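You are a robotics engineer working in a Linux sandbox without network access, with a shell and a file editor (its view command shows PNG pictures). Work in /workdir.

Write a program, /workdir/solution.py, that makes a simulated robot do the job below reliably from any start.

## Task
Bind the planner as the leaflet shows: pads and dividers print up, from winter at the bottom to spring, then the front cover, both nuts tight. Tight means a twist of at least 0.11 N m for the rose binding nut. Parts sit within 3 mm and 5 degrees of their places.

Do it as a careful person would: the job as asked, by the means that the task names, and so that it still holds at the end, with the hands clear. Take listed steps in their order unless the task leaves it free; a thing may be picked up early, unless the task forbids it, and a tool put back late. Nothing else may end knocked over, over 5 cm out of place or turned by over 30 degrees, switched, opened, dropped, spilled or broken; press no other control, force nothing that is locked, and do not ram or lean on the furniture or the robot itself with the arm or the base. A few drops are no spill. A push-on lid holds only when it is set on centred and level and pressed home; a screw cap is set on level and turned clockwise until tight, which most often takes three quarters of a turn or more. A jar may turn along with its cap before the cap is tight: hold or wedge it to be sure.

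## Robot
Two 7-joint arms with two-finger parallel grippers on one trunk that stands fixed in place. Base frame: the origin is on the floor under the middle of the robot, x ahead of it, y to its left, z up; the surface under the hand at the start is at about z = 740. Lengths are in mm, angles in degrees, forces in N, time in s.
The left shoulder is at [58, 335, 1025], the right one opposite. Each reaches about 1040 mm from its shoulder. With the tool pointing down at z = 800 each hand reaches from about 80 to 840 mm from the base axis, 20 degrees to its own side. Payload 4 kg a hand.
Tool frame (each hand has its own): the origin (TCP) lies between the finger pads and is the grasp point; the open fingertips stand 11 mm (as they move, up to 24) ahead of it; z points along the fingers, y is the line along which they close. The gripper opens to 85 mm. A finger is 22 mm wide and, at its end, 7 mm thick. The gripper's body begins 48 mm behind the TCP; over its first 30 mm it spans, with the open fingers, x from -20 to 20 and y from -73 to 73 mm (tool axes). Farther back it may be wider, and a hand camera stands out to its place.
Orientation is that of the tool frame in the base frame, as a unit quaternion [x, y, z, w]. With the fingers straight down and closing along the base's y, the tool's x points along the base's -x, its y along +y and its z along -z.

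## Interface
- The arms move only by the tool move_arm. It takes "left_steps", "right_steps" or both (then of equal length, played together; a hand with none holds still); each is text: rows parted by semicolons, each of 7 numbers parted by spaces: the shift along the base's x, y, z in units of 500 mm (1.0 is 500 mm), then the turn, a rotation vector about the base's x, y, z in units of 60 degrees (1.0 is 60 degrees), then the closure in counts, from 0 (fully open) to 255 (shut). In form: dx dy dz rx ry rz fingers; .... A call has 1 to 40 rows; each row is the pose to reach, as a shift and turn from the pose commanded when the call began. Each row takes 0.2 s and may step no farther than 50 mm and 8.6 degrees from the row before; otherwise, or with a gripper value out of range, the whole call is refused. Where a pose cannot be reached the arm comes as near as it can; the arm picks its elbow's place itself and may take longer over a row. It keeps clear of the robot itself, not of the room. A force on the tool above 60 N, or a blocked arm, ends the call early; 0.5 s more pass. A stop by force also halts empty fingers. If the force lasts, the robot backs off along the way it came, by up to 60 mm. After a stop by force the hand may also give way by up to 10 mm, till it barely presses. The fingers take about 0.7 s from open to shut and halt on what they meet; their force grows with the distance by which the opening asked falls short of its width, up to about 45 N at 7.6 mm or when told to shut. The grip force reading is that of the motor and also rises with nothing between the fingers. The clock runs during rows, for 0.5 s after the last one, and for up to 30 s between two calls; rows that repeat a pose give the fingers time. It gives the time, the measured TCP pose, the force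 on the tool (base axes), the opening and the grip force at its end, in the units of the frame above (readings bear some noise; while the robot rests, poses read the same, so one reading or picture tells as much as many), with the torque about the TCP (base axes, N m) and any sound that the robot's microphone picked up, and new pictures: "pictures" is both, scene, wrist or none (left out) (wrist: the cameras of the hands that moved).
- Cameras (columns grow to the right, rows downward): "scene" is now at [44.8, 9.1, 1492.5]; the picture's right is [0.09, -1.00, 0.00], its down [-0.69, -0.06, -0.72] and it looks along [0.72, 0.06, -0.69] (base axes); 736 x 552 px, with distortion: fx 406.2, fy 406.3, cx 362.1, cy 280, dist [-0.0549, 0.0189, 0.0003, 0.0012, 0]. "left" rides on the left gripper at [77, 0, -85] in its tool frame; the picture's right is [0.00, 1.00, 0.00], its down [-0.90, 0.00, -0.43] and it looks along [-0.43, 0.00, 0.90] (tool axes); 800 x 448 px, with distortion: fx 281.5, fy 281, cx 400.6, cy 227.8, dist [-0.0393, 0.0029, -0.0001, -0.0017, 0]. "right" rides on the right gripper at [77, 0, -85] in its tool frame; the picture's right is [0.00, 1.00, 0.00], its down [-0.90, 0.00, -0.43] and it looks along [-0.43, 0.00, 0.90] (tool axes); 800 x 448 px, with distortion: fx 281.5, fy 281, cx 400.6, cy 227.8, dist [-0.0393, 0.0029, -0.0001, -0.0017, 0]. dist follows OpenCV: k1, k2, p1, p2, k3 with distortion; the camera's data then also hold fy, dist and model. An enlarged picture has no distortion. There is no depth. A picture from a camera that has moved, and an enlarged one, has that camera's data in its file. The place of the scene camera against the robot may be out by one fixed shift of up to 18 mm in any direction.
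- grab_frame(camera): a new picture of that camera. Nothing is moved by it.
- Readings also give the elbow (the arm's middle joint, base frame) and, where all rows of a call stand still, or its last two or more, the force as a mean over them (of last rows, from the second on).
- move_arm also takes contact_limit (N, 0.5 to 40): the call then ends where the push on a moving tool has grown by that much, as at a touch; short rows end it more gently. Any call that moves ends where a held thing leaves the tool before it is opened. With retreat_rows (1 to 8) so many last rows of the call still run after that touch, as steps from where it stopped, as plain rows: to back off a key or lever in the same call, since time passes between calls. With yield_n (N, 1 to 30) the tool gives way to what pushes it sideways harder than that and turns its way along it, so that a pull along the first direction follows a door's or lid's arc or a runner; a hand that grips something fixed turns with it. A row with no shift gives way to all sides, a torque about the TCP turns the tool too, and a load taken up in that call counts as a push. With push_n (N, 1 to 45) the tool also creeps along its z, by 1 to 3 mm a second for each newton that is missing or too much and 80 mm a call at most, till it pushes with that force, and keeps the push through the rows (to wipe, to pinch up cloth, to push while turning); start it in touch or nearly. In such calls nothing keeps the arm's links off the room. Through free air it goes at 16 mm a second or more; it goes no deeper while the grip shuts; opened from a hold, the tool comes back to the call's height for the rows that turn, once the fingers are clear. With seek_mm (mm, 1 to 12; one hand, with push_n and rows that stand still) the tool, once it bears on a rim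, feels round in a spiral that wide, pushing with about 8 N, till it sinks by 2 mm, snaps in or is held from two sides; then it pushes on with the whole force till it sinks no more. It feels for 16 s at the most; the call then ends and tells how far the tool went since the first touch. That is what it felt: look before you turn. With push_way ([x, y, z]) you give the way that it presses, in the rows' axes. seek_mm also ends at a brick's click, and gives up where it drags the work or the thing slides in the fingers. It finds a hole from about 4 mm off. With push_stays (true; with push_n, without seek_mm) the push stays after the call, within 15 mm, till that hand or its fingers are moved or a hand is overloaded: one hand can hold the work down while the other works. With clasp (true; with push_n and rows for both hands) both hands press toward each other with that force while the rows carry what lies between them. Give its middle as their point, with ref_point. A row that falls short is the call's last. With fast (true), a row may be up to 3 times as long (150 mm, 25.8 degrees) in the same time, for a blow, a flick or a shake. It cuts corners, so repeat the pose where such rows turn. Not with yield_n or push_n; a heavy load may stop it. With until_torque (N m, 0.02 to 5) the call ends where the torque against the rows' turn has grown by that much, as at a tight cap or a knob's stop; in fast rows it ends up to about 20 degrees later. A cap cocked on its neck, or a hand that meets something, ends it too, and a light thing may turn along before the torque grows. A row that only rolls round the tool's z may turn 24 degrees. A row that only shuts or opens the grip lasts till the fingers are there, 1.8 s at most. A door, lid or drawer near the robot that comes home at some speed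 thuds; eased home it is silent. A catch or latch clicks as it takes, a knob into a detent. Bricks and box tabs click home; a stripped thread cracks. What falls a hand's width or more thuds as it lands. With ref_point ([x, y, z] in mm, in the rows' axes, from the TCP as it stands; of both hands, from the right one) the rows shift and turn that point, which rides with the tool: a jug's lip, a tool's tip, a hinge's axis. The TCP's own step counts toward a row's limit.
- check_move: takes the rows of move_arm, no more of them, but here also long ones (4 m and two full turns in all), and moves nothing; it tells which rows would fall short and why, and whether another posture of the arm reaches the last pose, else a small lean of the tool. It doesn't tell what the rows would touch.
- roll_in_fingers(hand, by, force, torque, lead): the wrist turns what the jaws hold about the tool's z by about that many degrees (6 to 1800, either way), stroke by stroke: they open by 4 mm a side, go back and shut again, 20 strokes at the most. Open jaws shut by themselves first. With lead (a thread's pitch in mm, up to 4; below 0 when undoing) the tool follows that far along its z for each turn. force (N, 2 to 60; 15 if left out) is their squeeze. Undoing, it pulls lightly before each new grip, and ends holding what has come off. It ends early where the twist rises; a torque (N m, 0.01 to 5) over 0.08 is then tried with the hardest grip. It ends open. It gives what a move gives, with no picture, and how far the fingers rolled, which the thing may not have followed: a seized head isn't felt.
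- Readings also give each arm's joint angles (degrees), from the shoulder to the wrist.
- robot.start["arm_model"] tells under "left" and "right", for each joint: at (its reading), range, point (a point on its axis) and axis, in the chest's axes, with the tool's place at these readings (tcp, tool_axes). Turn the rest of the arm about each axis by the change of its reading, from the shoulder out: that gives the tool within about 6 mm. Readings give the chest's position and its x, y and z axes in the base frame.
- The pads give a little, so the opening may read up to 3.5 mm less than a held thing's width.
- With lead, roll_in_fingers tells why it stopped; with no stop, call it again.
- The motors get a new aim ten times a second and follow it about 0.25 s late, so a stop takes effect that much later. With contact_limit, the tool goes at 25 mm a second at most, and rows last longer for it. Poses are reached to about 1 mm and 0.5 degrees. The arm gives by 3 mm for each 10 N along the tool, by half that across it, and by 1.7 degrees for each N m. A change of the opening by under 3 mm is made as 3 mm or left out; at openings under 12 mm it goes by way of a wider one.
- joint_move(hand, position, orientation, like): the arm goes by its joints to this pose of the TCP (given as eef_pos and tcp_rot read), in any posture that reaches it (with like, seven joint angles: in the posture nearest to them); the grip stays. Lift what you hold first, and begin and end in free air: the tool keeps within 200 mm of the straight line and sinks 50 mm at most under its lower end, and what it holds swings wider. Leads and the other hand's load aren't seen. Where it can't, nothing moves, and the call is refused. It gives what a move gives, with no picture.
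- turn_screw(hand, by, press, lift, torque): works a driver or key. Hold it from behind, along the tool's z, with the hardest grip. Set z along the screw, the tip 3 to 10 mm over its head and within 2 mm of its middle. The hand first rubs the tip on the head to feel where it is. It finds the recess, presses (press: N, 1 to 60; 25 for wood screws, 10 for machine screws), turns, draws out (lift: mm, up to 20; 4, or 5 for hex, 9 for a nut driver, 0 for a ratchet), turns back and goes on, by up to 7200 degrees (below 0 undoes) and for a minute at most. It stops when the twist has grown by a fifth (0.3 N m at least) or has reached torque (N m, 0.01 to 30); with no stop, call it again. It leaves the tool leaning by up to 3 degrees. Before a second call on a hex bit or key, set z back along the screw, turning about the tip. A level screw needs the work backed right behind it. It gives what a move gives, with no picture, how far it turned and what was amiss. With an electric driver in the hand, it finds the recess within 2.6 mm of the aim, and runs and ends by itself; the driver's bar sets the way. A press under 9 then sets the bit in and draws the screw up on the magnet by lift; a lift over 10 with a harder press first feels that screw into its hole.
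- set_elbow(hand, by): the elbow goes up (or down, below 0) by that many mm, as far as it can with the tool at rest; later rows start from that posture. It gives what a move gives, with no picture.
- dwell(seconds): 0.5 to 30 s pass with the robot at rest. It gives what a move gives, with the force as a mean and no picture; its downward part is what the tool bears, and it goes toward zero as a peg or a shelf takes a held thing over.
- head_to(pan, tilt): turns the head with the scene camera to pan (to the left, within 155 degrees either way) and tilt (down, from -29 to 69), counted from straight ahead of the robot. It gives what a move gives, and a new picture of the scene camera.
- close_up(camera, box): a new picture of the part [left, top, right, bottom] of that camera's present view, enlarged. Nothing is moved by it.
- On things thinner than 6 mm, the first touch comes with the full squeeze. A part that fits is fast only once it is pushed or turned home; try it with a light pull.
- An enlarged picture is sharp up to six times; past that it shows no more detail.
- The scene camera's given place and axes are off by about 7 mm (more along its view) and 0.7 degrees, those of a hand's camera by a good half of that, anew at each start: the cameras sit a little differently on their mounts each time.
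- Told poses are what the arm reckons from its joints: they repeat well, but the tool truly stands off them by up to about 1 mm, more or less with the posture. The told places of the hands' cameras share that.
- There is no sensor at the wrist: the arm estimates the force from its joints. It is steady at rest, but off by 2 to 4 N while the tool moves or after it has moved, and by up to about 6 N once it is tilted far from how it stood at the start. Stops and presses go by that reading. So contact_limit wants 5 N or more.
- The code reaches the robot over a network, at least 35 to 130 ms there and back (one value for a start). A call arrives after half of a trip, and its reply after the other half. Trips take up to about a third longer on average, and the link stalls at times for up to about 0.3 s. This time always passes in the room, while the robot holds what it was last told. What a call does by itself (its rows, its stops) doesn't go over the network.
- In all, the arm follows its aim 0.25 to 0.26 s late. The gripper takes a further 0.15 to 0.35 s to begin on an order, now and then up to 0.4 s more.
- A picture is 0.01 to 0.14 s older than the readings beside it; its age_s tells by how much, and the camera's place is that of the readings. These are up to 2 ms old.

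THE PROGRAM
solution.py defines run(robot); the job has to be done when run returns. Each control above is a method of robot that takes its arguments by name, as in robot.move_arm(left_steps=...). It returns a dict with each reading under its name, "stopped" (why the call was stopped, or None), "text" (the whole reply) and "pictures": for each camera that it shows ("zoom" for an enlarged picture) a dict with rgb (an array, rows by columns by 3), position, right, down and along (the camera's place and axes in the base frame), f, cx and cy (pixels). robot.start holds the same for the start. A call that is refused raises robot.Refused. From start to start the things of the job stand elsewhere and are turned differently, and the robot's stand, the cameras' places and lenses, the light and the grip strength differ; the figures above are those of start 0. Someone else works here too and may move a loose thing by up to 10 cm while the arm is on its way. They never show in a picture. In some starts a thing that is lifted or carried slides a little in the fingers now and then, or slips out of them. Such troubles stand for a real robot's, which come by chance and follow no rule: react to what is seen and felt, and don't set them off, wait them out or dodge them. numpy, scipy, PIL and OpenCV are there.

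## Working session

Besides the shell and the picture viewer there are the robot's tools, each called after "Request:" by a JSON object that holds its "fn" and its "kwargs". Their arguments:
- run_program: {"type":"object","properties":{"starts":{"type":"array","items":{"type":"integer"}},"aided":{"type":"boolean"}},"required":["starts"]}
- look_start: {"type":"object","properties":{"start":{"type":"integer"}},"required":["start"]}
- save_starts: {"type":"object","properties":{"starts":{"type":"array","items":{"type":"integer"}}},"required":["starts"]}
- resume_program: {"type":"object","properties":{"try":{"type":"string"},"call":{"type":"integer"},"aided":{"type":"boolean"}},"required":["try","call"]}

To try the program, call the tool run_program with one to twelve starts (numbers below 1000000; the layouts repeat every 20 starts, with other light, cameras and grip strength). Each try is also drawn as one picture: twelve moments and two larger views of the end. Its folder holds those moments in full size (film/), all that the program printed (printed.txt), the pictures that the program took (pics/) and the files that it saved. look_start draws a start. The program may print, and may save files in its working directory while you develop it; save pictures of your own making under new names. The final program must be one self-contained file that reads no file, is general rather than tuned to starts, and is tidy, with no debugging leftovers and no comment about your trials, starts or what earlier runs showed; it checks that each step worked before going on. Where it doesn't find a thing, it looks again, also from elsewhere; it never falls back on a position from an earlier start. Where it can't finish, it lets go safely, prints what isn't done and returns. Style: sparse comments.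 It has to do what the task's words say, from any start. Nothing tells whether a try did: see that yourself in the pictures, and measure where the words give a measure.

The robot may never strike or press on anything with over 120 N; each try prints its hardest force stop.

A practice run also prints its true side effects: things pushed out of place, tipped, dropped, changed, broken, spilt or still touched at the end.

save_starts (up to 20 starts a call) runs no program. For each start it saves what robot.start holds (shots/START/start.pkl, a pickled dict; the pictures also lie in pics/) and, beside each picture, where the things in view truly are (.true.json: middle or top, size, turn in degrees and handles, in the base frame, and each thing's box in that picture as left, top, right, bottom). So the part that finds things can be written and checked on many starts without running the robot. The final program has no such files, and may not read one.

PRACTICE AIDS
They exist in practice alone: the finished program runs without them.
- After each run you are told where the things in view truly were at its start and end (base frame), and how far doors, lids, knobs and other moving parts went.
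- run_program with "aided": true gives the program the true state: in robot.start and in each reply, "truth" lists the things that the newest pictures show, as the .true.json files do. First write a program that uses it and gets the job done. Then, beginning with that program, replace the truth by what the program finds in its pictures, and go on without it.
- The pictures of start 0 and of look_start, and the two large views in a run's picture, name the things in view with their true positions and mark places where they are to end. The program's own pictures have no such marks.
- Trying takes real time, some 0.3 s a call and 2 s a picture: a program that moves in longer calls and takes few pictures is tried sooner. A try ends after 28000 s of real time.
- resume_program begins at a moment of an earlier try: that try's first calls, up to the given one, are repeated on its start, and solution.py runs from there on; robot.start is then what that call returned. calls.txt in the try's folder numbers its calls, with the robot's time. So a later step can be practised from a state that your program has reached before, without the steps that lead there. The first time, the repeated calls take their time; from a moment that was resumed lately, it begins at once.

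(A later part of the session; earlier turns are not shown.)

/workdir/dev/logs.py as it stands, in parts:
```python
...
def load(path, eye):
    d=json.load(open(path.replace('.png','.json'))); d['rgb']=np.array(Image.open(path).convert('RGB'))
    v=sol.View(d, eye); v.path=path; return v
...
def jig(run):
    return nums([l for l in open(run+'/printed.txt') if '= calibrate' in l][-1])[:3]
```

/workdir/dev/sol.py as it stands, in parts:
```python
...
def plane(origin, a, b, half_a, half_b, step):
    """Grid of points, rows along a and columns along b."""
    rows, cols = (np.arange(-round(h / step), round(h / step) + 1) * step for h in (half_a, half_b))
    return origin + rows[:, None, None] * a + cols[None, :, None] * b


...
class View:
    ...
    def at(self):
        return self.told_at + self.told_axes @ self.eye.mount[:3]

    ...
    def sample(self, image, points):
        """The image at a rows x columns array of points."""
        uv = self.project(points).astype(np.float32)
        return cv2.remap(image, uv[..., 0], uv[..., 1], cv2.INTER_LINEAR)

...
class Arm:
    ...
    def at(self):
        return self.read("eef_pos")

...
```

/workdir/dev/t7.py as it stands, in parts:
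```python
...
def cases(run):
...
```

```bash
cd /workdir; sed -n 800,1161p dev/sol.py
```

```text
        if not self.holds(arm, sheet.thick):
            arm.grip(26.0)
            raise Retry("the fingers did not close on the %s" % sheet.name)
        holes = top - (sheet.depth / 2 + POST_AHEAD) * Z
        hold = arm.axes.T @ (holes - arm.at), arm.axes.T @ frame(rack.print_side * heading(yaw + 90), -Z)
        above = arm.at + 138 * Z
        pulls = [pull for pull in range(0, 140, 10) if arm.reaches(above - pull * heading(yaw), arm.axes)]
        arm.shift(36 * Z, step=12)
        self.check_hold(arm, sheet.thick, sheet.name)
        arm.go((above - min(pulls, default=140) * heading(yaw), arm.axes), step=30)
        self.check_hold(arm, sheet.thick, sheet.name)
        return hold

    @staticmethod
    def holds(arm, size):
        return max(0.8, size - 3.5) < arm.width < size + 2

    def check_hold(self, arm, size, name):
        if arm.width < max(0.8, size - 3.5):
            raise Retry("the %s slipped from the fingers" % name)

    def tilt(self, sheet):
        """Axes of a sheet on its way down the posts: the near edge is high, to make room for a finger."""
        return turn(Z, self.jig_yaw) @ turn(Y, 9 if sheet.thick > 3 else 11) @ frame(Z, X)

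    def sheet_pose(self, sheet, hold, holes):
        axes = self.tilt(sheet) @ hold[1].T
        return holes - axes @ hold[0], axes

    def carry_sheet(self, arm, sheet, hold):
        """Swings the sheet level in the arm's own plane, clear of the racks, and brings it over the posts."""
        out = arm.facing(np.array([610, self.jig[1], 0]))
        final = self.sheet_pose(sheet, hold, self.post(0) + 16 * Z)
        upright = leaning(0, out + 90 * np.sign(final[1][1, 0]))
        poses = [(np.r_[(arm.shoulder + 615 * heading(out))[:2], 995], upright)]
        for pitch, reach, height in ((27, 640, 990), (54, 670, 960), (80, 700, 915)):
            poses.append((np.r_[(arm.shoulder + reach * heading(out))[:2], height],
                          turn(heading(out + 90), -pitch) @ upright))
        arm.go(*poses, (final[0] + 55 * Z, final[1]), final)
        self.check_hold(arm, sheet.thick, sheet.name)

    def thread_sheet(self, rack, sheet, hold):
        """Lines the holes up with the posts under the other hand's camera, lowers the sheet and lets go."""
        arm, watcher = rack.arm, self.other(rack.arm)
        self.watch_posts(watcher)
        tips = self.tips[watcher]
        a, b = self.tilt(sheet)[:, 1], -self.tilt(sheet)[:, 0]
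        face = sheet.thick / 2 * Z
        low = np.r_[tips.mean(0)[:2], max(self.stack_top + (6 if sheet.thick > 3 else 3.5), TABLE + 56)] + face
        for attempt in range(4):
            hold = self.line_up(arm, watcher, sheet, hold)
            arm.feel(*self.sheet_pose(sheet, hold, low), step=3)
            self.check_hold(arm, sheet.thick, sheet.name)
            rise = sheet_rise(watcher.zoom(self.post(0) - 20 * X, 105), sheet, low + face, a, b)
            if -6 < rise < POST_TOP - 1 - (low + face)[2] and arm.at[2] < self.sheet_pose(sheet, hold, low)[0][2] + 4:
                break
            arm.go(self.sheet_pose(sheet, hold, np.r_[low[:2], POST_TOP + 10]), step=8, settle=1)
        else:
            raise Stuck("the %s does not go onto the posts" % sheet.name)
        arm.grip(sheet.thick + 9)
        arm.shift(-45 * a, step=8)
        top = np.r_[low[:2], self.stack_top + sheet.thick]
        flat = heading(self.jig_yaw), heading(self.jig_yaw + 90)
        view = watcher.zoom(self.post(0) - 20 * X, 105)
        rise = sheet_rise(view, sheet, top, *flat)
        if not -5 < rise < POST_TOP - 1 - top[2] or not shows_print(view, top, *flat):
            raise Stuck("the %s does not lie on the stack" % sheet.name)
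        self.stack_top = top[2]
        self.withdraw(watcher)
        self.withdraw(arm)

    def line_up(self, arm, watcher, sheet, hold):
        """Centres the holes just above the tips; gives the hold as measured."""
        tips = self.tips[watcher]
        goal = np.r_[tips.mean(0)[:2], POST_TOP + 4 + sheet.thick / 2]
        for attempt in range(6):
            self.check_hold(arm, sheet.thick, sheet.name)
            axes = arm.axes @ hold[1]
            a, b, face = axes[:, 1], -axes[:, 0], sheet.thick / 2 * axes[:, 2]
            view = watcher.zoom(self.post(0) - 20 * X, 105)
            holes = find_holes(view, arm.at + arm.axes @ hold[0] + face, a, b)
            if holes is None:
                arm.shift(np.array([-6, 4 * (-1) ** attempt, 0]), settle=1)
                continue
            middle = holes.mean(0)
            if not shows_print(view, middle, a, b):
                raise Stuck("the %s shows no print" % sheet.name)
            skew = bearing(holes[1] - holes[0]) - bearing(tips[1] - tips[0])
            axes = turn(axes[:, 2], skew - bearing(b) + self.jig_yaw + 90) @ axes
            hold = arm.axes.T @ (middle - face - arm.at), arm.axes.T @ axes
            if np.linalg.norm(level(holes - tips), axis=1).max() < 0.7 + 0.15 * attempt and middle[2] < goal[2] + face[2] + 4:
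                return hold
            arm.go(self.sheet_pose(sheet, hold, goal), step=10, settle=1)
        if holes is None:
            raise Stuck("the holes of the %s were not found" % sheet.name)
        return hold

    # ------------------------------------------------------------ nuts

    def clearance(self, points, foot):
        """Least distance of the points from whatever stands round a nut at `foot`."""
        boxes = [(self.jig, self.jig_yaw, (70, 93), self.stack_top), (self.jig, self.jig_yaw, (12, 114), TABLE + 10)]
        boxes += [(self.post(side), 0, (11, 11), self.stack_top + NUT_HEIGHT) for side in (-1, 1)]
        boxes += [box for rack in self.racks for box in rack.boxes()]
        boxes += [(nut, 0, (11, 11), nut[2] + 20) for nut in self.loose_nuts if np.linalg.norm(nut - foot) > 15]
        least = np.inf
        for centre, yaw, half, top in boxes:
            if top > foot[2] + 2:
                outside = np.abs(((points - centre) @ turn(Z, yaw))[:, :2]) - half
                gaps = np.column_stack([outside, points[:, 2] - top])
                least = min(least, (np.linalg.norm(np.maximum(gaps, 0), axis=1) + np.minimum(gaps.max(1), 0)).min())
        return least

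    def plan_grip(self, arm, foot, leans, yaws=None):
        """The roomiest grip on a nut at `foot`, as (clearance, lean, yaw, back), or None."""
        points, facing = hand_points(LOOSE), arm.facing(foot)
        best, plan = -np.inf, None
        for lean in leans:
            span = 40 if lean > 20 else 90
            for yaw in facing + np.arange(-span, span + 1, 10) if yaws is None else yaws:
                for back in (2.5,) if lean > 20 else (7, 11, 16):
                    at, axes = nut_grip(foot, lean, yaw, back)
                    if abs(yaw - facing) > span or not (arm.reaches(at, axes) and arm.reaches(at + 60 * Z, axes)):
                        continue
                    room = self.clearance(at + points @ axes.T, foot)
                    merit = min(room, 9) - abs(yaw - facing) / 30 - abs(back - 11) / 10
                    if merit > best:
                        best, plan = merit, (room, lean, yaw, back)
        return plan

    def free_spot(self, arm, lean):
        """A clear place on the table where the arm can let go of a nut at that lean, and the yaw for it."""
        best, found = 3.0, None
        for x in (590, 615, 640):
            for y in self.jig[1] + np.arange(-150, 151, 30):
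                foot = np.array([x, y, TABLE])
                room = self.clearance(foot[None] + 5 * Z, foot - 20 * Z)
                plan = self.plan_grip(arm, foot, [lean], arm.facing(foot) + np.array([0, -30, 30, -60, 60]))
                if plan and plan[0] > 3 and min(room, 90) - abs(y - self.jig[1]) / 20 > best:
                    best, found = min(room, 90) - abs(y - self.jig[1]) / 20, (foot, plan[2])
        return found

    def stroke(self, arm):
        """The lean at which the arm can swing round its post, and the yaws where a stroke begins and ends."""
        post = self.post(arm.side)
        facing = arm.facing(post)
        for half in (42, 34, 26):
            for lean in range(30, 47):
                if arm.reaches(*nut_grip(post + 4 * Z, lean, facing + half)):
                    return lean, facing + half, facing - half
        raise Stuck("the %s post is out of reach" % arm.name)

    def search_nuts(self, arm):
        """Places where a loose nut seems to lie, the likeliest first."""
        for x, offsets in ((600, (90, -20)), (680, (300, 160)), (680, (-220, -100))):
            viewer = arm if offsets[0] > 0 else self.other(arm)
            views = [self.overview(viewer, self.jig[1] + arm.side * out, x) for out in offsets]
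            if viewer is not arm:
                self.withdraw(viewer)
            spots = []
            for floor in (TABLE, self.stack_top):
                for score, foot in find_nuts(views, floor):
                    local = np.abs((foot - self.jig) @ turn(Z, self.jig_yaw))
                    on_jig = local[0] < 70 and local[1] < 93
                    on_post = min(np.linalg.norm(level(foot - self.post(side))) for side in (-1, 1)) < 10
                    if on_jig == (floor > TABLE) and not on_post and 535 < foot[0] < self.jig[0] + 70:
                        spots.append((score, foot))
            spots.sort(key=lambda spot: -spot[0])
            self.loose_nuts = [foot for score, foot in spots if score > 0.7][:2]
            yield from sorted(self.loose_nuts, key=lambda foot: -arm.side * foot[1])
            yield from [foot for score, foot in spots if score <= 0.7][:2]

    def inspect_nut(self, arm, foot):
        """Looks straight down on the place; gives the nut with the way its bore faces, or None."""
        for attempt in range(3):
            yaw = arm.facing(foot)
            above = np.r_[foot[:2], max(foot[2] + 215, self.stack_top + 150)]
            arm.aim(above - 10 * heading(yaw), leaning(36, yaw))
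            near = [spot for score, spot in find_nuts([arm.look()], foot[2])
                    if np.linalg.norm(spot - foot) < (125 if score > 0.75 else 15) and spot[0] > 535]
            if not near:
                return None
            seen = min(near, key=lambda spot: np.linalg.norm(spot - foot))
            moved, foot = np.linalg.norm(seen - foot) > 15, seen
            if not moved:
                break
        view = arm.zoom(foot + 10 * Z, 48)
        face = find_nut_face(view, foot + NUT_HEIGHT * Z, 8)
        if face is not None:
            floor = face[2] - NUT_HEIGHT if face[2] > foot[2] + NUT_HEIGHT + 5 else foot[2]
            return Nut(np.r_[face[:2], floor], Z if shows_bore(view, face, X, Y) else -Z)
        found = find_nut_on_edge(view, foot + NUT_RADIUS * Z)
        if found is None:
            return None
        middle, axis = found
        axis = axis * np.sign(axis @ heading(yaw))
        arm.aim(above - 100 * axis, leaning(36, (yaw + bearing(axis)) / 2))
        near_face = middle - NUT_HEIGHT / 2 * axis
        toward = shows_bore(arm.zoom(near_face, 48), near_face, np.cross(Z, axis), Z)
        return Nut(middle - NUT_RADIUS * Z, -axis if toward else axis)

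    def pick_nut(self, arm, foot, plan):
        at, axes = nut_grip(foot, *plan[1:])
        arm.opening = LOOSE
        arm.go((np.r_[at[:2], max(at[2] + 60, self.stack_top + 35)], axes), (at + 22 * Z, axes), settle=1)
        if arm.feel(at, axes, limit=7) and arm.at[2] > at[2] + 2:
            raise Retry("the fingers met something above the nut")
        arm.grip(SHUT)
        if not self.holds(arm, 2 * NUT_RADIUS):
            arm.grip(LOOSE)
            raise Retry("the fingers did not close on the nut")

    def lift_nut(self, arm):
        arm.go((np.r_[arm.at[:2], self.stack_top + 48], arm.axes), step=20)
        self.check_hold(arm, 2 * NUT_RADIUS, "nut")

    def rearrange_nut(self, first, nut):
        """Sets a nut down on a clear spot, tipped toward lying on its bore where it does not yet."""
        on_edge = abs(nut.bore[2]) < 0.5
        for tip in ((60, 0) if on_edge else (74, 0) if nut.bore[2] > 0 else (0,)):
            for arm in (first, self.other(first)):
                yaws, way = None, 1
                if on_edge:
                    way = np.sign(nut.bore @ heading(arm.facing(nut.foot)))
                    yaws = [bearing(way * nut.bore)]
                plan = self.plan_grip(arm, nut.foot, [50 if way > 0 else -10] if tip else [0, 10, 20, 35], yaws)
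                spot = plan and plan[0] > 0 and self.free_spot(arm, plan[1] - way * tip)
                if spot:
                    if arm is not first:
                        self.withdraw(first)
                    self.move_nut(arm, nut, plan, leaning(plan[1] - way * tip, spot[1]), spot[0])
                    if arm is not first:
                        self.withdraw(arm)
                    return spot[0]
        raise Retry("there is no room to take the nut")

    def move_nut(self, arm, nut, plan, axes, spot):
        self.pick_nut(arm, nut.foot, plan)

        def half_height(bore):
            return NUT_HEIGHT / 2 * abs(bore[2]) + NUT_RADIUS * np.linalg.norm(level(bore))

        held = arm.axes.T @ (nut.foot + half_height(nut.bore) * Z - arm.at)
        height = max(half_height(axes @ arm.axes.T @ nut.bore), -((hand_points(23) - held) @ axes[2]).min())
        at = spot + (height + 1.5) * Z - axes @ held
        self.lift_nut(arm)
        arm.go((np.r_[at[:2], arm.at[2]], axes), (at + 12 * Z, axes), step=30)
        self.check_hold(arm, 2 * NUT_RADIUS, "nut")
        arm.feel(at, axes, limit=6)
        arm.grip(28.0)
        arm.grip(LOOSE)
        arm.shift(60 * Z, step=20)

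    def fetch_nut(self, arm, lean):
        """Takes a nut that lies on its bore, at the lean that the post needs."""
        for foot in self.search_nuts(arm):
            for attempt in range(6):
                nut = self.inspect_nut(arm, foot)
                if nut is None:
                    break
                self.loose_nuts = [other for other in self.loose_nuts if np.linalg.norm(other - nut.foot) > 15]
                plan = self.plan_grip(arm, nut.foot, [lean]) if nut.bore[2] < -0.5 else None
                if plan and plan[0] > 2.5:
                    self.pick_nut(arm, nut.foot, plan)
                    return nut
                foot = self.rearrange_nut(arm, nut)
        raise Retry("no loose nut was found")

    def fit_nut(self, arm):
        if arm not in self.capped:
            self.capped[arm] = self.mount_nut(arm)
        self.tighten_nut(arm, self.capped[arm])

    def mount_nut(self, arm):
        """Sets a nut on the arm's post and keeps hold of it; gives the post's tip."""
        lean, start, _ = self.stroke(arm)
        nut = self.fetch_nut(arm, lean)
        held = arm.axes.T @ (nut.foot + NUT_HEIGHT * Z - arm.at)
        self.lift_nut(arm)
        axes, ahead, tip = leaning(lean, start), heading(start), self.post(arm.side)
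        for attempt in range(4):
            beside = tip - 23 * ahead + (NUT_HEIGHT + 7) * Z - axes @ held
            arm.go((beside + 12 * Z, axes), (beside, axes), step=30, settle=2)
            self.check_hold(arm, 2 * NUT_RADIUS, "nut")
            view = arm.zoom(tip - 15 * ahead + 10 * Z, 50)
            face, seen = find_nut_face(view, arm.at + arm.axes @ held, 9), find_tip(view, self.post(arm.side))
            if face is None or seen is None:
                continue
            held, tip = arm.axes.T @ (face - arm.at), seen
            for height in (4, 2.5):
                arm.go((tip + (NUT_HEIGHT + height) * Z - axes @ held, axes), step=10, settle=1)
            arm.shift(-7 * Z, step=1.5, settle=1)
            self.check_hold(arm, 2 * NUT_RADIUS, "nut")
            face = find_nut_face(arm.zoom(tip + 10 * Z, 40), arm.at + arm.axes @ held, 6)
            if face is not None and np.linalg.norm(level(face - tip)) < 1.0 and face[2] < POST_TOP + NUT_HEIGHT + 1:
                return tip
            arm.shift(10 * Z, step=5)
        self.set_nut_aside(arm, lean, held)
        raise Retry("the nut did not go onto the post")

    def set_nut_aside(self, arm, lean, held):
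        spot = self.free_spot(arm, lean)
        if spot:
            axes = leaning(lean, spot[1])
            at = spot[0] + (NUT_HEIGHT + 8) * Z - axes @ held
            arm.go((np.r_[at[:2], arm.at[2] + 10], axes), (at, axes), step=30)

    def nut_level(self, arm, tip, guess):
        """Height of the underside of the nut on that post."""
        for half_width in (40, 60):
            face = find_nut_face(arm.zoom(tip, half_width), np.r_[tip[:2], guess + NUT_HEIGHT], 5)
            if face is not None and np.linalg.norm(level(face - tip)) < 3:
                return face[2] - NUT_HEIGHT
        del self.capped[arm]
        raise Retry("the %s nut is not on its post" % arm.name)

    def tighten_nut(self, arm, tip):
        """Turns the nut clockwise in strokes until it is down and stays put under the full grip."""
        lean, start, end = self.stroke(arm)
        yaws = np.linspace(start, end, 11)
        seat, foot, levels = self.stack_top, POST_TOP - 2, []

        def row(yaw, height, opening):
            return (*nut_grip(np.r_[tip[:2], max(height, seat + 0.5)], lean, yaw), opening)

        if arm.opening != SHUT:
            at, axes, arm.opening = row(start, foot, LOOSE)
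            arm.go((at + 40 * Z, axes), (at + 15 * Z, axes), settle=2)
            foot = self.nut_level(arm, tip, foot)
            arm.feel(*row(start, foot, LOOSE)[:2])
        for count in range(80):
            braced = arm.opening == SHUT
            at, axes = arm.commanded if braced else row(start, foot, SHUT)[:2]
            grip = [] if braced else [(at, axes, LOOSE), (at, axes, SHUT)]
            press = 2.5 * (foot > POST_TOP - 3 and not braced)
            spins = [turn(Z, yaw - start) for yaw in yaws[1:]]
            if arm.play(grip + [(tip + spin @ (at - tip) - press * Z, spin @ axes, SHUT) for spin in spins], braced):
                raise Retry("a stroke on the %s nut was stopped" % arm.name)
            gripped = self.holds(arm, 2 * NUT_RADIUS)
            foot -= THREAD_PITCH * (start - end) / 360
            back = [(*arm.commanded, LOOSE)] + [row(yaw, foot, LOOSE) for yaw in yaws[-2::-1]]
            if arm.play(back + back[-1:], braced=True):
                raise Retry("the fingers caught on the %s nut" % arm.name)
            if count % 4 == 0 or not gripped:
                foot = self.nut_level(arm, tip, max(foot, seat))
                if not gripped:
                    raise Retry("the fingers did not close on the %s nut" % arm.name)
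                levels.append(foot)
                if len(levels) > 2 and levels[-3] - foot < (start - end) / 100 and foot < seat + 2.5:
                    arm.shift(45 * Z, step=15)
                    return self.withdraw(arm)
        raise Stuck("the %s nut does not come down" % arm.name)


def run(robot):
    job = Job(robot)
    try:
        job.work()
        print("The planner is bound.")
    except Stuck as trouble:
        job.clear_hands()
        print("Stopped: %s. Not done: %s." % (trouble, ", ".join(job.to_do)))
```

```bash
cd /workdir; cat dev/dbg.py dev/e9.py dev/brief.sh dev/logs.py dev/t7.py; cat dev/kin.py
```

```text
# ======== development logging
import time as _time, traceback as _tb
np.set_printoptions(precision=2, suppress=True, linewidth=250)
_N = [0]
def _short(v):
    if isinstance(v, (tuple, list)) and not hasattr(v, "_fields"): return "(" + ", ".join(_short(x) for x in list(v)[:5]) + ")"
    if isinstance(v, dict): return "{..}"
    if isinstance(v, (float, np.floating)): return "%.2f" % v
    if isinstance(v, Sheet): return v.name
    if isinstance(v, Arm): return v.name
    if isinstance(v, np.ndarray): return str(v).replace("\n", "")
    if isinstance(v, (Job, Rack, View)): return "-"
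    return str(v)
def _wrap(f, name, before=False):
    def g(*a, **k):
        if before: print("##", name, _short(a[1:]))
        r = f(*a, **k)
        if not before or r is not None: print("   =", name, _short(r))
        return r
    return g
for _n in "find_jig calibrate find_slots find_edge find_holes find_tip sheet_rise shows_print find_nuts find_nut_face shows_bore find_nut_on_edge".split():
    globals()[_n] = _wrap(globals()[_n], _n)
for _n in "survey bind mount_nut tighten_nut nut_level inspect_nut pick_nut rearrange_nut clear_hands refind_rack free_spot".split():
    if hasattr(Job, _n): setattr(Job, _n, _wrap(getattr(Job, _n), _n, _n != "nut_level"))
class _Robot:
    def __init__(s, r): s._r = r; s.start = r.start; s.Refused = r.Refused
    def __getattr__(s, n):
        f = getattr(s._r, n)
        def g(**k):
            try: r = f(**k)
            except s.Refused as e: print("REFUSED", n, e); raise
            _N[0] += 1
            h = k.get("hand") or ("left" if "left_steps" in k else "right" if "right_steps" in k else None)
            if h:
                g_ = lambda key: np.array(r[h + "_" + key])
                print("%3d t=%.1f %s %s p%s q%s F%s T%s w%.1f g%.0f %s" % (_N[0], r["clock"], n[:4], h[0], g_("eef_pos"), g_("joint angles").round().astype(int), g_("wrist_force"), g_("ft_torque"), g_("gripper_width"), g_("finger_force"), "STOP " + r["stopped"] if r["stopped"] else ""))
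                for line in r["text"].splitlines():
                    if any(w in line for w in ("heard", "sound", "crack", "thud", "click")): print("   SOUND", line)
            else: print("%3d pic %s %s" % (_N[0], n, k.get("camera")))
            s.truth = r.get("truth") or getattr(s, "__dict__").get("truth")
            if isinstance(s.truth, dict): s.truth = s.truth["things"]
            return r
        return g
_calibrate = calibrate
def calibrate(views, eyes, *a):
    r = _calibrate(views, eyes, *a)
    print("EYES", [(e.mount.round(3).tolist(), e.gain.round(3).tolist()) for e in eyes]); return r
_run = run
def run(robot): _run(_Robot(robot))

_finish = _run
def run(robot):
    try: _finish(_Robot(robot))
    finally: print(" " * 2500)


import pickle
def stray_views(job):
    out = []
    for arm in job.arms:
        out += [job.overview(arm, job.jig[1] + arm.side * o, x) for x, o in ((570, 0), (690, 150), (590, 320))]
        job.withdraw(arm)
    return out
def truth_of(robot, name):
    for t in robot.truth or []:
        if name in str(t.get("name")): return t
def drop(job, sheet, row):
    print("## drop", sheet.name, row)
    rack = next(r for r in job.racks if sheet in r.slots); arm = rack.arm
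    hold = job.pick_sheet(rack, sheet)
    play = arm.play
    def cut(rows, *a, **k):
        print("rows", len(rows))
        return play(rows[:row] + [(p, r, 30) for p, r, _ in rows[row:row + 3]])
    arm.play = cut
    try: job.carry_sheet(arm, sheet, hold)
    except Retry as e: print(e)
    arm.play = play
    job.to_do.remove(sheet.name)
    job.withdraw(arm)
def report(job, robot):
    for arm in job.arms:
        for x, o in ((570, 0), (690, 150), (590, 320)):
            job.overview(arm, job.jig[1] + arm.side * o, x)
            print("TRUTH", [(t["name"], t["centre"], t["yaw"], t["tilt"], t["foot_top_z"]) for t in robot.truth if any(w in t["name"] for w in ("pad", "divider", "front", "nut", "rack"))])
        job.withdraw(arm)
def run(robot):
    robot = _Robot(robot)
    job = Job(robot)
    job.survey()
    rng = np.random.default_rng(int(abs(robot.start["left_eef_pos"][0] * 10 + job.jig[1])))
    k = rng.permutation(4)
    drop(job, PADS[k[0]], int(rng.integers(1, 5))); drop(job, DIVIDERS[k[1]], int(rng.integers(1, 5))); report(job, robot)
    drop(job, PADS[k[2]], int(rng.integers(5, 16))); report(job, robot)
    drop(job, (DIVIDERS + [FRONT_COVER])[k[3] if rng.random() < 0.6 else 4], int(rng.integers(5, 16))); report(job, robot)
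#!/bin/bash
# condensed log
grep -E "^##|Trying|While|STOP|SOUND|REFUSED|EYES|Stopped|bound|Traceback|Error|None" "$1/printed.txt" | grep -vE "carry_sheet|thread_sheet" | cut -c1-${2:-170}
import json, glob, re, numpy as np
from PIL import Image
import sol
def load(path, eye):
    d=json.load(open(path.replace('.png','.json'))); d['rgb']=np.array(Image.open(path).convert('RGB'))
    v=sol.View(d, eye); v.path=path; return v
def eyes(run):
    line=[l for l in open(run+'/printed.txt') if l.startswith('EYES')][-1]
    out={}
    for name,(m,g) in zip(('left','right'),eval(line[5:])):
        e=sol.Eye(); e.mount=np.array(m); e.gain=np.array(g,np.float32); out[name]=e
    return out
def nums(s): return np.array([float(x) for x in re.findall(r'-?\d+\.?\d*(?:e-?\d+)?',s)])
def events(run):
    """yields (picture path, camera, following result lines, section)"""
    files=sorted((f for f in glob.glob(run+'/pics/*.png') if not f.split('/')[-1].startswith('000')), key=lambda f:int(f.split('/')[-1].split('_')[0]))
    out=[]; sec=''; k=0
    for l in open(run+'/printed.txt'):
        if l.startswith('## bind') or l.startswith('## mount') or l.startswith('## drop'): sec=l.strip()
        m=re.match(r'\s*\d+ pic (\w+) (\w+)',l)
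        if m and m.group(1) in('close_up','grab_frame'):
            out.append([files[k],m.group(2),[],sec]); k+=1
        elif l.startswith('   =') and out: out[-1][2].append(l.strip())
    return out
def jig(run):
    return nums([l for l in open(run+'/printed.txt') if '= calibrate' in l][-1])[:3]
import sys,time,cv2
from logs import *
from sol import *
np.set_printoptions(precision=1,suppress=True,linewidth=200)
NAME=lambda s: 'planner front cover' if s is FRONT_COVER else s.colour+(' page pad' if s in PADS else ' tab divider')
def cases(run):
    E=eyes(run); ev=events(run); k=0; pending=[]; views=[]; truth={}
    for l in open(run+'/printed.txt'):
        if l.startswith('## drop'):
            n=l[8:].rsplit(' ',1)[0].strip(); pending.append(next((s for s in ORDER if s.name==n),DIVIDERS[0]))
        if re.match(r'\s*\d+ pic',l): last=ev[k]; k+=1
        if l.startswith('TRUTH'):
            views.append(load(last[0],E[last[1]])); truth.update({t[0]:t for t in eval(l[6:])})
            if len(views)==6:
                for s in pending: yield s,views,dict(truth)
                pending=[]; views=[]
if __name__=='__main__':
  tiles=[]
  for run in sys.argv[1:]:
    J=jig(run)
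    for s,views,truth in cases(run):
        hidden=[]
        for o in ORDER:
            if o is not s and o.colour==s.colour and NAME(o) in truth:
                t=truth[NAME(o)]
                if t[3]==90: hidden.append(np.array([np.array(t[1])+heading(t[2])*a*80+Z*b*62+heading(t[2]+90)*c*4 for a in(-1,1) for b in(-1,1) for c in (-1,1)]))
        if s is FRONT_COVER: hidden.append(np.array([J+[a*62,b*84,0] for a in(-1,1) for b in(-1,1)]))
        t0=time.time()
        sc,m,R=find_stray(views,s,np.array([490,J[1]-450,738.]),np.array([860,J[1]+450,890.]),hidden)
        t=truth.get(NAME(s))
        print(run[-7:],s.name.ljust(15),'%.2f'%sc,m,'err',m-t[1],'tilt %.0f/%.0f'%(np.degrees(np.arccos(abs(R[2,2]))),t[3]),'yaw %.0f/%.0f'%(bearing(R[:,0])%180,t[2]%180),'%.1fs'%(time.time()-t0))
        v=min(views,key=lambda v:np.linalg.norm(v.at-m-[-30,0,0])); im=(v.raw*255).astype(np.uint8).copy()
        cs=v.project(m+np.array([[a*s.length/2,b*s.depth/2,0] for a,b in((1,1),(1,-1),(-1,-1),(-1,1))])@R.T)
        cv2.polylines(im,[cs.round().astype(np.int32)],True,(255,0,0),1)
        c=np.clip(v.project(m).astype(int),140,[660,308]); tiles.append(im[c[1]-140:c[1]+140,c[0]-140:c[0]+140])
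  while len(tiles)%5: tiles.append(tiles[0]*0)
  Image.fromarray(np.vstack([np.hstack(tiles[i:i+5]) for i in range(0,len(tiles),5)])).save('/workdir/v/a.png')
import numpy as np, pickle
from scipy.spatial.transform import Rotation as Rot
class Kin:
    def __init__(s,m,chest=np.array([0,0,1025.])):
        s.at=np.array(m['at']); s.ax=np.array(m['axis']); s.ax/=np.linalg.norm(s.ax,axis=1)[:,None]
        s.pt=np.array(m['point'])+chest; s.rng=np.array(m['range']); s.tcp=np.array(m['tcp'])+chest
        s.R0=Rot.from_matrix(np.array(m['tool_axes']).T).as_matrix()
    def fk(s,q):
        R=np.eye(3); t=np.zeros(3); A=[];P=[]
        for a,p,d in zip(s.ax,s.pt,np.radians(q-s.at)):
            A.append(R@a); P.append(R@p+t)
            Q=Rot.from_rotvec(a*d).as_matrix()
            t=R@(p-Q@p)+t; R=R@Q
        return R@s.tcp+t,R@s.R0,np.array(A),np.array(P)
    def ik(s,p,R,q0,it=100):
        q=np.array(q0,float)
        for i in range(it):
            x,Q,A,P=s.fk(q)
            e=np.r_[(p-x)/300,Rot.from_matrix(R@Q.T).as_rotvec()]
            if np.abs(e).max()<1e-4: break
            J=np.vstack([np.cross(A,x-P).T/300,A.T])
            d=J.T@np.linalg.solve(J@J.T+1e-3*np.eye(6),e)
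            d*=min(1,0.3/np.abs(d).max())
            q=np.clip(q+np.degrees(d),s.rng[:,0],s.rng[:,1])
        return q,np.abs(e).max()
def frame(z,y):
    z=np.array(z,float);z/=np.linalg.norm(z);y=np.array(y,float);y-=z*(y@z);y/=np.linalg.norm(y)
    return np.c_[np.cross(y,z),y,z]
if __name__=='__main__':
    np.set_printoptions(precision=0,suppress=True,linewidth=200)
    d=pickle.load(open('../shots/0/start.pkl','rb'))
    rng=np.random.default_rng(0)
    for h,sg in (('right',-1),('left',1)):
        k=Kin(d['arm_model'][h])
        for nm,p,R in [('place camout',[715,20,815],frame([1,0,-.14],[0,0,sg])),('place camin',[715,20,815],frame([1,0,-.14],[0,0,-sg])),
                       ('grasp away',[700,sg*250,850],frame([0,0,-1],[0,-1,0])),('post vertical',[806,sg*60,825],frame([0,0,-1],[0,-1,0]))]:
            print(h,nm)
            S=[]
            for i in range(40):
                q,e=k.ik(np.array(p,float),R,np.clip(k.at+rng.normal(0,60,7),k.rng[:,0],k.rng[:,1]))
                if e<1e-3 and q[1]>0 : S.append((q,k.fk(q)[3][3]))
            S.sort(key=lambda a:a[1][1])
            for q,el in S[::max(1,len(S)//7)]: print('   ',q,el)
```

```bash
cd /workdir/dev; python3 -c "
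import pickle, numpy as np
np.set_printoptions(precision=0,suppress=True,linewidth=200)
L=pickle.load(open('layouts.pkl','rb'))
print(L[0].keys())
for i,l in enumerate(L): print(i, {k:(v if k!='model' else '') for k,v in l.items()})
" | cut -c1-330; python3 -c "
import json
d=json.load(open('/workdir/shots/5/pics/000_scene.true.json'))
print(type(d), d.keys() if isinstance(d,dict) else '')
for t in (d['things'] if isinstance(d,dict) else d): print(t)
" | cut -c1-260; python3 t7.py ../runs/013_start12 ../runs/014_start9 ../runs/014_start11 ../runs/014_start16 ../runs/014_start18
```

```text
dict_keys(['jig', 'racks', 'nuts', 'model'])
0 {'jig': array([765.,  70.]), 'racks': {'page pad': (array([ 722., -242.]), -6.0, 4), 'tab divider': (array([709., 373.]), 21.0, 5)}, 'nuts': [[586.0, 88.0, 746.0], [653.0, -94.0, 746.0]], 'model': ''}
1 {'jig': array([765.,  20.]), 'racks': {'page pad': (array([ 700., -230.]), 35.0, 4), 'tab divider': (array([644., 267.]), -17.0, 5)}, 'nuts': [[615.0, 42.0, 746.0], [642.0, -12.0, 746.0]], 'model': ''}
2 {'jig': array([765.,  20.]), 'racks': {'page pad': (array([ 710., -236.]), -5.0, 4), 'tab divider': (array([762., 310.]), -7.0, 5)}, 'nuts': [[595.0, 23.0, 746.0], [600.0, -112.0, 746.0]], 'model': ''}
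3 {'jig': array([815., -30.]), 'racks': {'page pad': (array([ 732., -257.]), -24.0, 4), 'tab divider': (array([680., 232.]), 6.0, 5)}, 'nuts': [[720.0, 42.0, 746.0], [682.0, -13.0, 746.0]], 'model': ''}
4 {'jig': array([765.,  20.]), 'racks': {'page pad': (array([ 752., -215.]), -1.0, 4), 'tab divider': (array([669., 261.]), 11.0, 5)}, 'nuts': [[561.0, 70.0, 746.0], [567.0, -71.0, 746.0]], 'model': ''}
5 {'jig': array([765.,  20.]), 'racks': {'page pad': (array([ 677., -208.]), 36.0, 4), 'tab divider': (array([732., 270.]), 0.0, 5)}, 'nuts': [[566.0, 74.0, 746.0], [588.0, 6.0, 746.0]], 'model': ''}
6 {'jig': array([815., -30.]), 'racks': {'page pad': (array([ 722., -331.]), -24.0, 4), 'tab divider': (array([727., 259.]), 1.0, 5)}, 'nuts': [[705.0, 102.0, 746.0], [613.0, -51.0, 746.0]], 'model': ''}
7 {'jig': array([815., -30.]), 'racks': {'page pad': (array([ 738., -331.]), 7.0, 4), 'tab divider': (array([678., 207.]), 0.0, 5)}, 'nuts': [[641.0, 66.0, 746.0], [733.0, -157.0, 746.0]], 'model': ''}
8 {'jig': array([765., -30.]), 'racks': {'page pad': (array([ 686., -236.]), 31.0, 4), 'tab divider': (array([748., 254.]), 16.0, 5)}, 'nuts': [[579.0, 71.0, 746.0], [669.0, -6.0, 746.0]], 'model': ''}
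9 {'jig': array([765.,  70.]), 'racks': {'page pad': (array([ 691., -182.]), 1.0, 4), 'tab divider': (array([696., 379.]), -27.0, 5)}, 'nuts': [[622.0, 117.0, 746.0], [617.0, 13.0, 746.0]], 'model': ''}
10 {'jig': array([815.,  20.]), 'racks': {'page pad': (array([ 677., -251.]), -6.0, 4), 'tab divider': (array([742., 283.]), 17.0, 5)}, 'nuts': [[696.0, 19.0, 746.0], [688.0, -107.0, 746.0]], 'model': ''}
11 {'jig': array([815., -30.]), 'racks': {'page pad': (array([ 699., -287.]), 0.0, 4), 'tab divider': (array([707., 241.]), 28.0, 5)}, 'nuts': [[699.0, 66.0, 746.0], [675.0, -93.0, 746.0]], 'model': ''}
12 {'jig': array([765.,  20.]), 'racks': {'page pad': (array([ 758., -261.]), -3.0, 4), 'tab divider': (array([705., 295.]), 23.0, 5)}, 'nuts': [[600.0, 141.0, 746.0], [619.0, -149.0, 746.0]], 'model': ''}
13 {'jig': array([765., -30.]), 'racks': {'page pad': (array([ 719., -260.]), 29.0, 4), 'tab divider': (array([735., 289.]), -25.0, 5)}, 'nuts': [[660.0, -43.0, 746.0], [619.0, 30.0, 746.0]], 'model': ''}
14 {'jig': array([765.,  70.]), 'racks': {'page pad': (array([ 717., -182.]), -34.0, 4), 'tab divider': (array([672., 358.]), -11.0, 5)}, 'nuts': [[640.0, 144.0, 746.0], [614.0, 71.0, 746.0]], 'model': ''}
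15 {'jig': array([765.,  20.]), 'racks': {'page pad': (array([ 680., -274.]), -21.0, 4), 'tab divider': (array([713., 324.]), 23.0, 5)}, 'nuts': [[642.0, 91.0, 746.0], [584.0, 41.0, 746.0]], 'model': ''}
16 {'jig': array([765., -80.]), 'racks': {'page pad': (array([ 753., -348.]), -27.0, 4), 'tab divider': (array([712., 217.]), -27.0, 5)}, 'nuts': [[658.0, -64.0, 746.0], [622.0, -19.0, 746.0]], 'model': ''}
17 {'jig': array([765.,  20.]), 'racks': {'page pad': (array([ 711., -250.]), -21.0, 4), 'tab divider': (array([752., 347.]), -2.0, 5)}, 'nuts': [[671.0, 70.0, 746.0], [598.0, -9.0, 746.0]], 'model': ''}
18 {'jig': array([765.,  20.]), 'racks': {'page pad': (array([ 720., -228.]), 25.0, 4), 'tab divider': (array([696., 290.]), 24.0, 5)}, 'nuts': [[622.0, 83.0, 746.0], [598.0, -10.0, 746.0]], 'model': ''}
19 {'jig': array([815.,  70.]), 'racks': {'page pad': (array([ 722., -167.]), 13.0, 4), 'tab divider': (array([736., 373.]), -12.0, 5)}, 'nuts': [[733.0, 142.0, 746.0], [622.0, 10.0, 746.0]], 'model': ''}
<class 'dict'> dict_keys(['time_s', 'things'])
{'name': 'blue page pad', 'centre': [689.0, -224.0, 800.0], 'size': [150.0, 105.0, 5.0], 'yaw': 36.0, 'tilt': 90, 'foot_top_z': [748.0, 853.0], 'box': [485, 251, 523, 309]}
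{'name': 'blue tab divider', 'centre': [732.0, 310.0, 807.0], 'size': [150.0, 119.0, 2.0], 'yaw': 180.0, 'tilt': 90, 'foot_top_z': [748.0, 867.0], 'box': [325, 212, 341, 264]}
{'name': 'orange page pad', 'centre': [642.0, -159.0, 800.0], 'size': [150.0, 105.0, 5.0], 'yaw': 36.0, 'tilt': 90, 'foot_top_z': [748.0, 853.0], 'box': [459, 258, 499, 317]}
{'name': 'orange tab divider', 'centre': [732.0, 190.0, 807.0], 'size': [150.0, 119.0, 2.0], 'yaw': 180.0, 'tilt': 90, 'foot_top_z': [748.0, 867.0], 'box': [362, 218, 375, 271]}
{'name': 'yellow page pad', 'centre': [712.0, -256.0, 800.0], 'size': [150.0, 105.0, 5.0], 'yaw': 36.0, 'tilt': 90, 'foot_top_z': [748.0, 853.0], 'box': [496, 248, 531, 305]}
{'name': 'yellow tab divider', 'centre': [733.0, 350.0, 807.0], 'size': [150.0, 119.0, 2.0], 'yaw': 180.0, 'tilt': 90, 'foot_top_z': [748.0, 867.0], 'box': [312, 210, 331, 261]}
{'name': 'green page pad', 'centre': [665.0, -191.0, 800.0], 'size': [150.0, 105.0, 5.0], 'yaw': 36.0, 'tilt': 90, 'foot_top_z': [748.0, 853.0], 'box': [474, 255, 511, 313]}
{'name': 'green tab divider', 'centre': [732.0, 230.0, 807.0], 'size': [150.0, 119.0, 2.0], 'yaw': 180.0, 'tilt': 90, 'foot_top_z': [748.0, 867.0], 'box': [349, 215, 363, 268]}
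{'name': 'planner front cover', 'centre': [732.0, 270.0, 804.0], 'size': [158.0, 113.0, 3.0], 'yaw': 180.0, 'tilt': 90, 'foot_top_z': [748.0, 861.0], 'box': [336, 211, 353, 266]}
{'name': 'rose binding nut', 'centre': [566.0, 74.0, 746.0], 'size': [23.0, 23.0, 12.0], 'yaw': -126.0, 'tilt': 0, 'foot_top_z': [740.0, 752.0], 'box': [388, 297, 396, 306]}
{'name': 'rose binding nut', 'centre': [588.0, 6.0, 746.0], 'size': [23.0, 23.0, 12.0], 'yaw': 36.0, 'tilt': 0, 'foot_top_z': [740.0, 752.0], 'box': [411, 296, 420, 305]}
{'name': 'pad rack', 'centre': [677.0, -208.0, 771.0], 'size': [176.0, 136.0, 62.0], 'yaw': -54.0, 'tilt': 0, 'foot_top_z': [740.0, 802.0], 'box': [452, 277, 528, 320]}
{'name': 'teal earbud case', 'centre': [605.0, 610.0, 752.0], 'size': [44.0, 32.0, 25.0], 'yaw': -20.0, 'tilt': 0, 'foot_top_z': [740.0, 765.0], 'box': [231, 251, 247, 264]}
start12 winter divider  0.88 [601.7  22.3 744. ] err [6.7 0.3 3. ] tilt 1/0 yaw 93/93 2.3s
_start9 winter pad      0.42 [592.6  -7.3 785. ] err [-0.4 18.7 -8. ] tilt 52/90 yaw 151/138 2.2s
_start9 summer divider  0.59 [674.6 326.3 865. ] err [ 0.6  7.3 -3. ] tilt 6/174 yaw 178/178 2.2s
_start9 spring pad      1.02 [582.5  56.8 752.7] err [ 0.5 -0.2  2.7] tilt 6/6 yaw 141/141 2.1s
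start11 summer pad      0.59 [ 708.2 -163.9  774.9] err [ 0.2 -0.9 -0.1] tilt 37/141 yaw 174/174 2.0s
start11 spring divider  1.25 [642.3   6.  748.1] err [-5.7  5.   1.1] tilt 5/175 yaw 54/54 2.2s
start11 winter pad      0.97 [630.5 -39.3 751.4] err [-0.5 -0.3  1.4] tilt 6/5 yaw 119/119 2.2s
start11 autumn divider  0.97 [588.8 -30.3 749.1] err [ 3.8 -4.3  0.1] tilt 6/5 yaw 54/54 2.1s
start16 summer pad      1.14 [ 640.6 -234.6  741.8] err [ 0.6 -1.6 -0.2] tilt 0/180 yaw 152/152 2.2s
start16 winter divider  0.35 [581.7  70.3 743.5] err [360.7 185.3 701.5] tilt 3/31 yaw 89/163 2.0s
start16 spring pad      1.06 [552.8  52.  742.6] err [ 0.8 -0.   0.6] tilt 1/0 yaw 19/20 2.3s
start16 autumn divider  1.11 [562.7 -60.  746.9] err [ 5.7 -5.  -1.1] tilt 5/5 yaw 47/48 2.1s
start18 summer pad      1.24 [645.7 -83.2 764.6] err [-0.3 -0.2 -0.4] tilt 18/162 yaw 15/14 1.9s
start18 winter divider  0.96 [642.5  84.6 765.9] err [2.5 6.6 1.9] tilt 15/164 yaw 157/158 1.9s
start18 spring pad      0.88 [528.6 -11.1 744.1] err [-0.4  0.9  1.1] tilt 11/13 yaw 114/114 2.2s
start18 autumn divider  1.20 [606.1 -12.6 763.5] err [ 6.1 -4.6  0.5] tilt 13/13 yaw 62/62 2.0s
```

View /workdir/v/a.png

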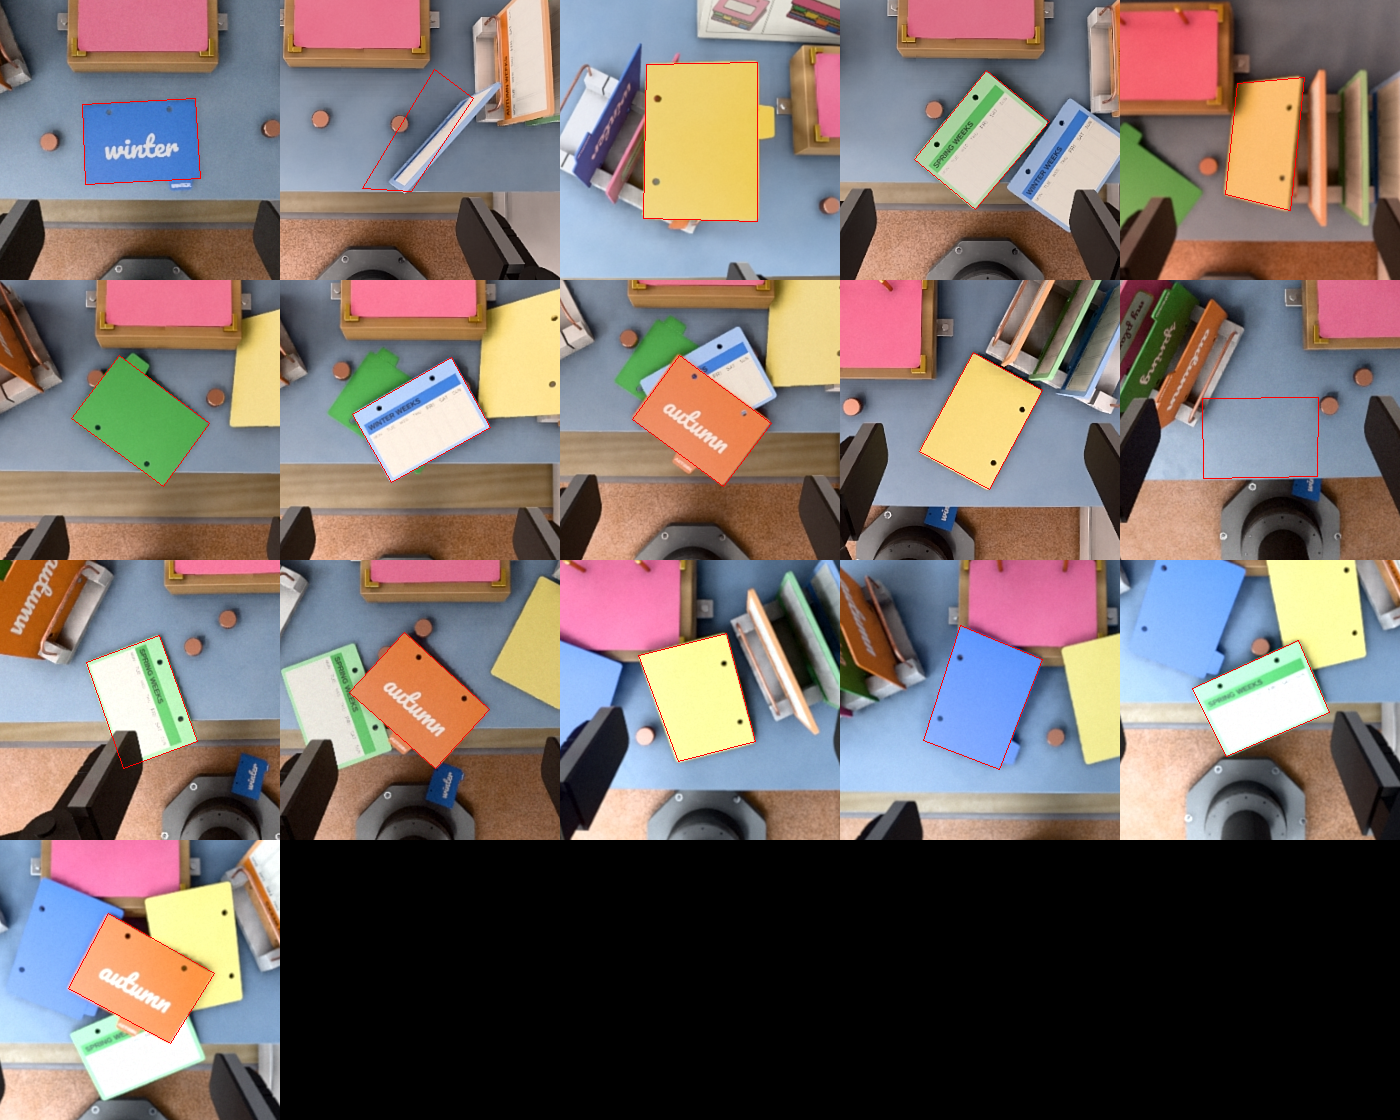

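```bash
cd /workdir/dev; cat > t8.py <<'E'
import sys,cv2
from t7 import *
rows=[]
for run in sys.argv[1:]:
    J=jig(run)
    for s,views,truth in cases(run):
        tiles=[]
        for v in views:
            g=plane(np.array([480,J[1],740.]),-X,-Y,130,140,1.25)
            im=(v.sample(v.raw,g)*255).astype(np.uint8).copy()
            for x in (400,450,500,550):
                r=int((610-x)/1.25); cv2.line(im,(0,r),(14,r),(255,0,0),1); cv2.putText(im,str(x),(16,r+4),0,0.35,(255,0,0))
            cv2.putText(im,str(v.at.round().astype(int)),(50,12),0,0.4,(0,0,0))
            tiles.append(im)
        rows.append(np.hstack(tiles)); break
Image.fromarray(np.vstack(rows)).save('/workdir/v/a.png')
E
python3 t8.py ../runs/013_start12 ../runs/014_start9 ../runs/014_start11 ../runs/014_start16 ../runs/014_start18; ls ../runs/013_start12 ../runs/013_start12/film
```

```text
../runs/013_start12:
calls.txt
film
film.png
pics
printed.txt
solution.py

../runs/013_start12/film:
00_0s.png
01_16s.png
02_21s.png
03_33s.png
04_47s.png
05_62s.png
06_69s.png
07_86s.png
08_103s.png
09_116s.png
10_123s.png
11_138s.png
```

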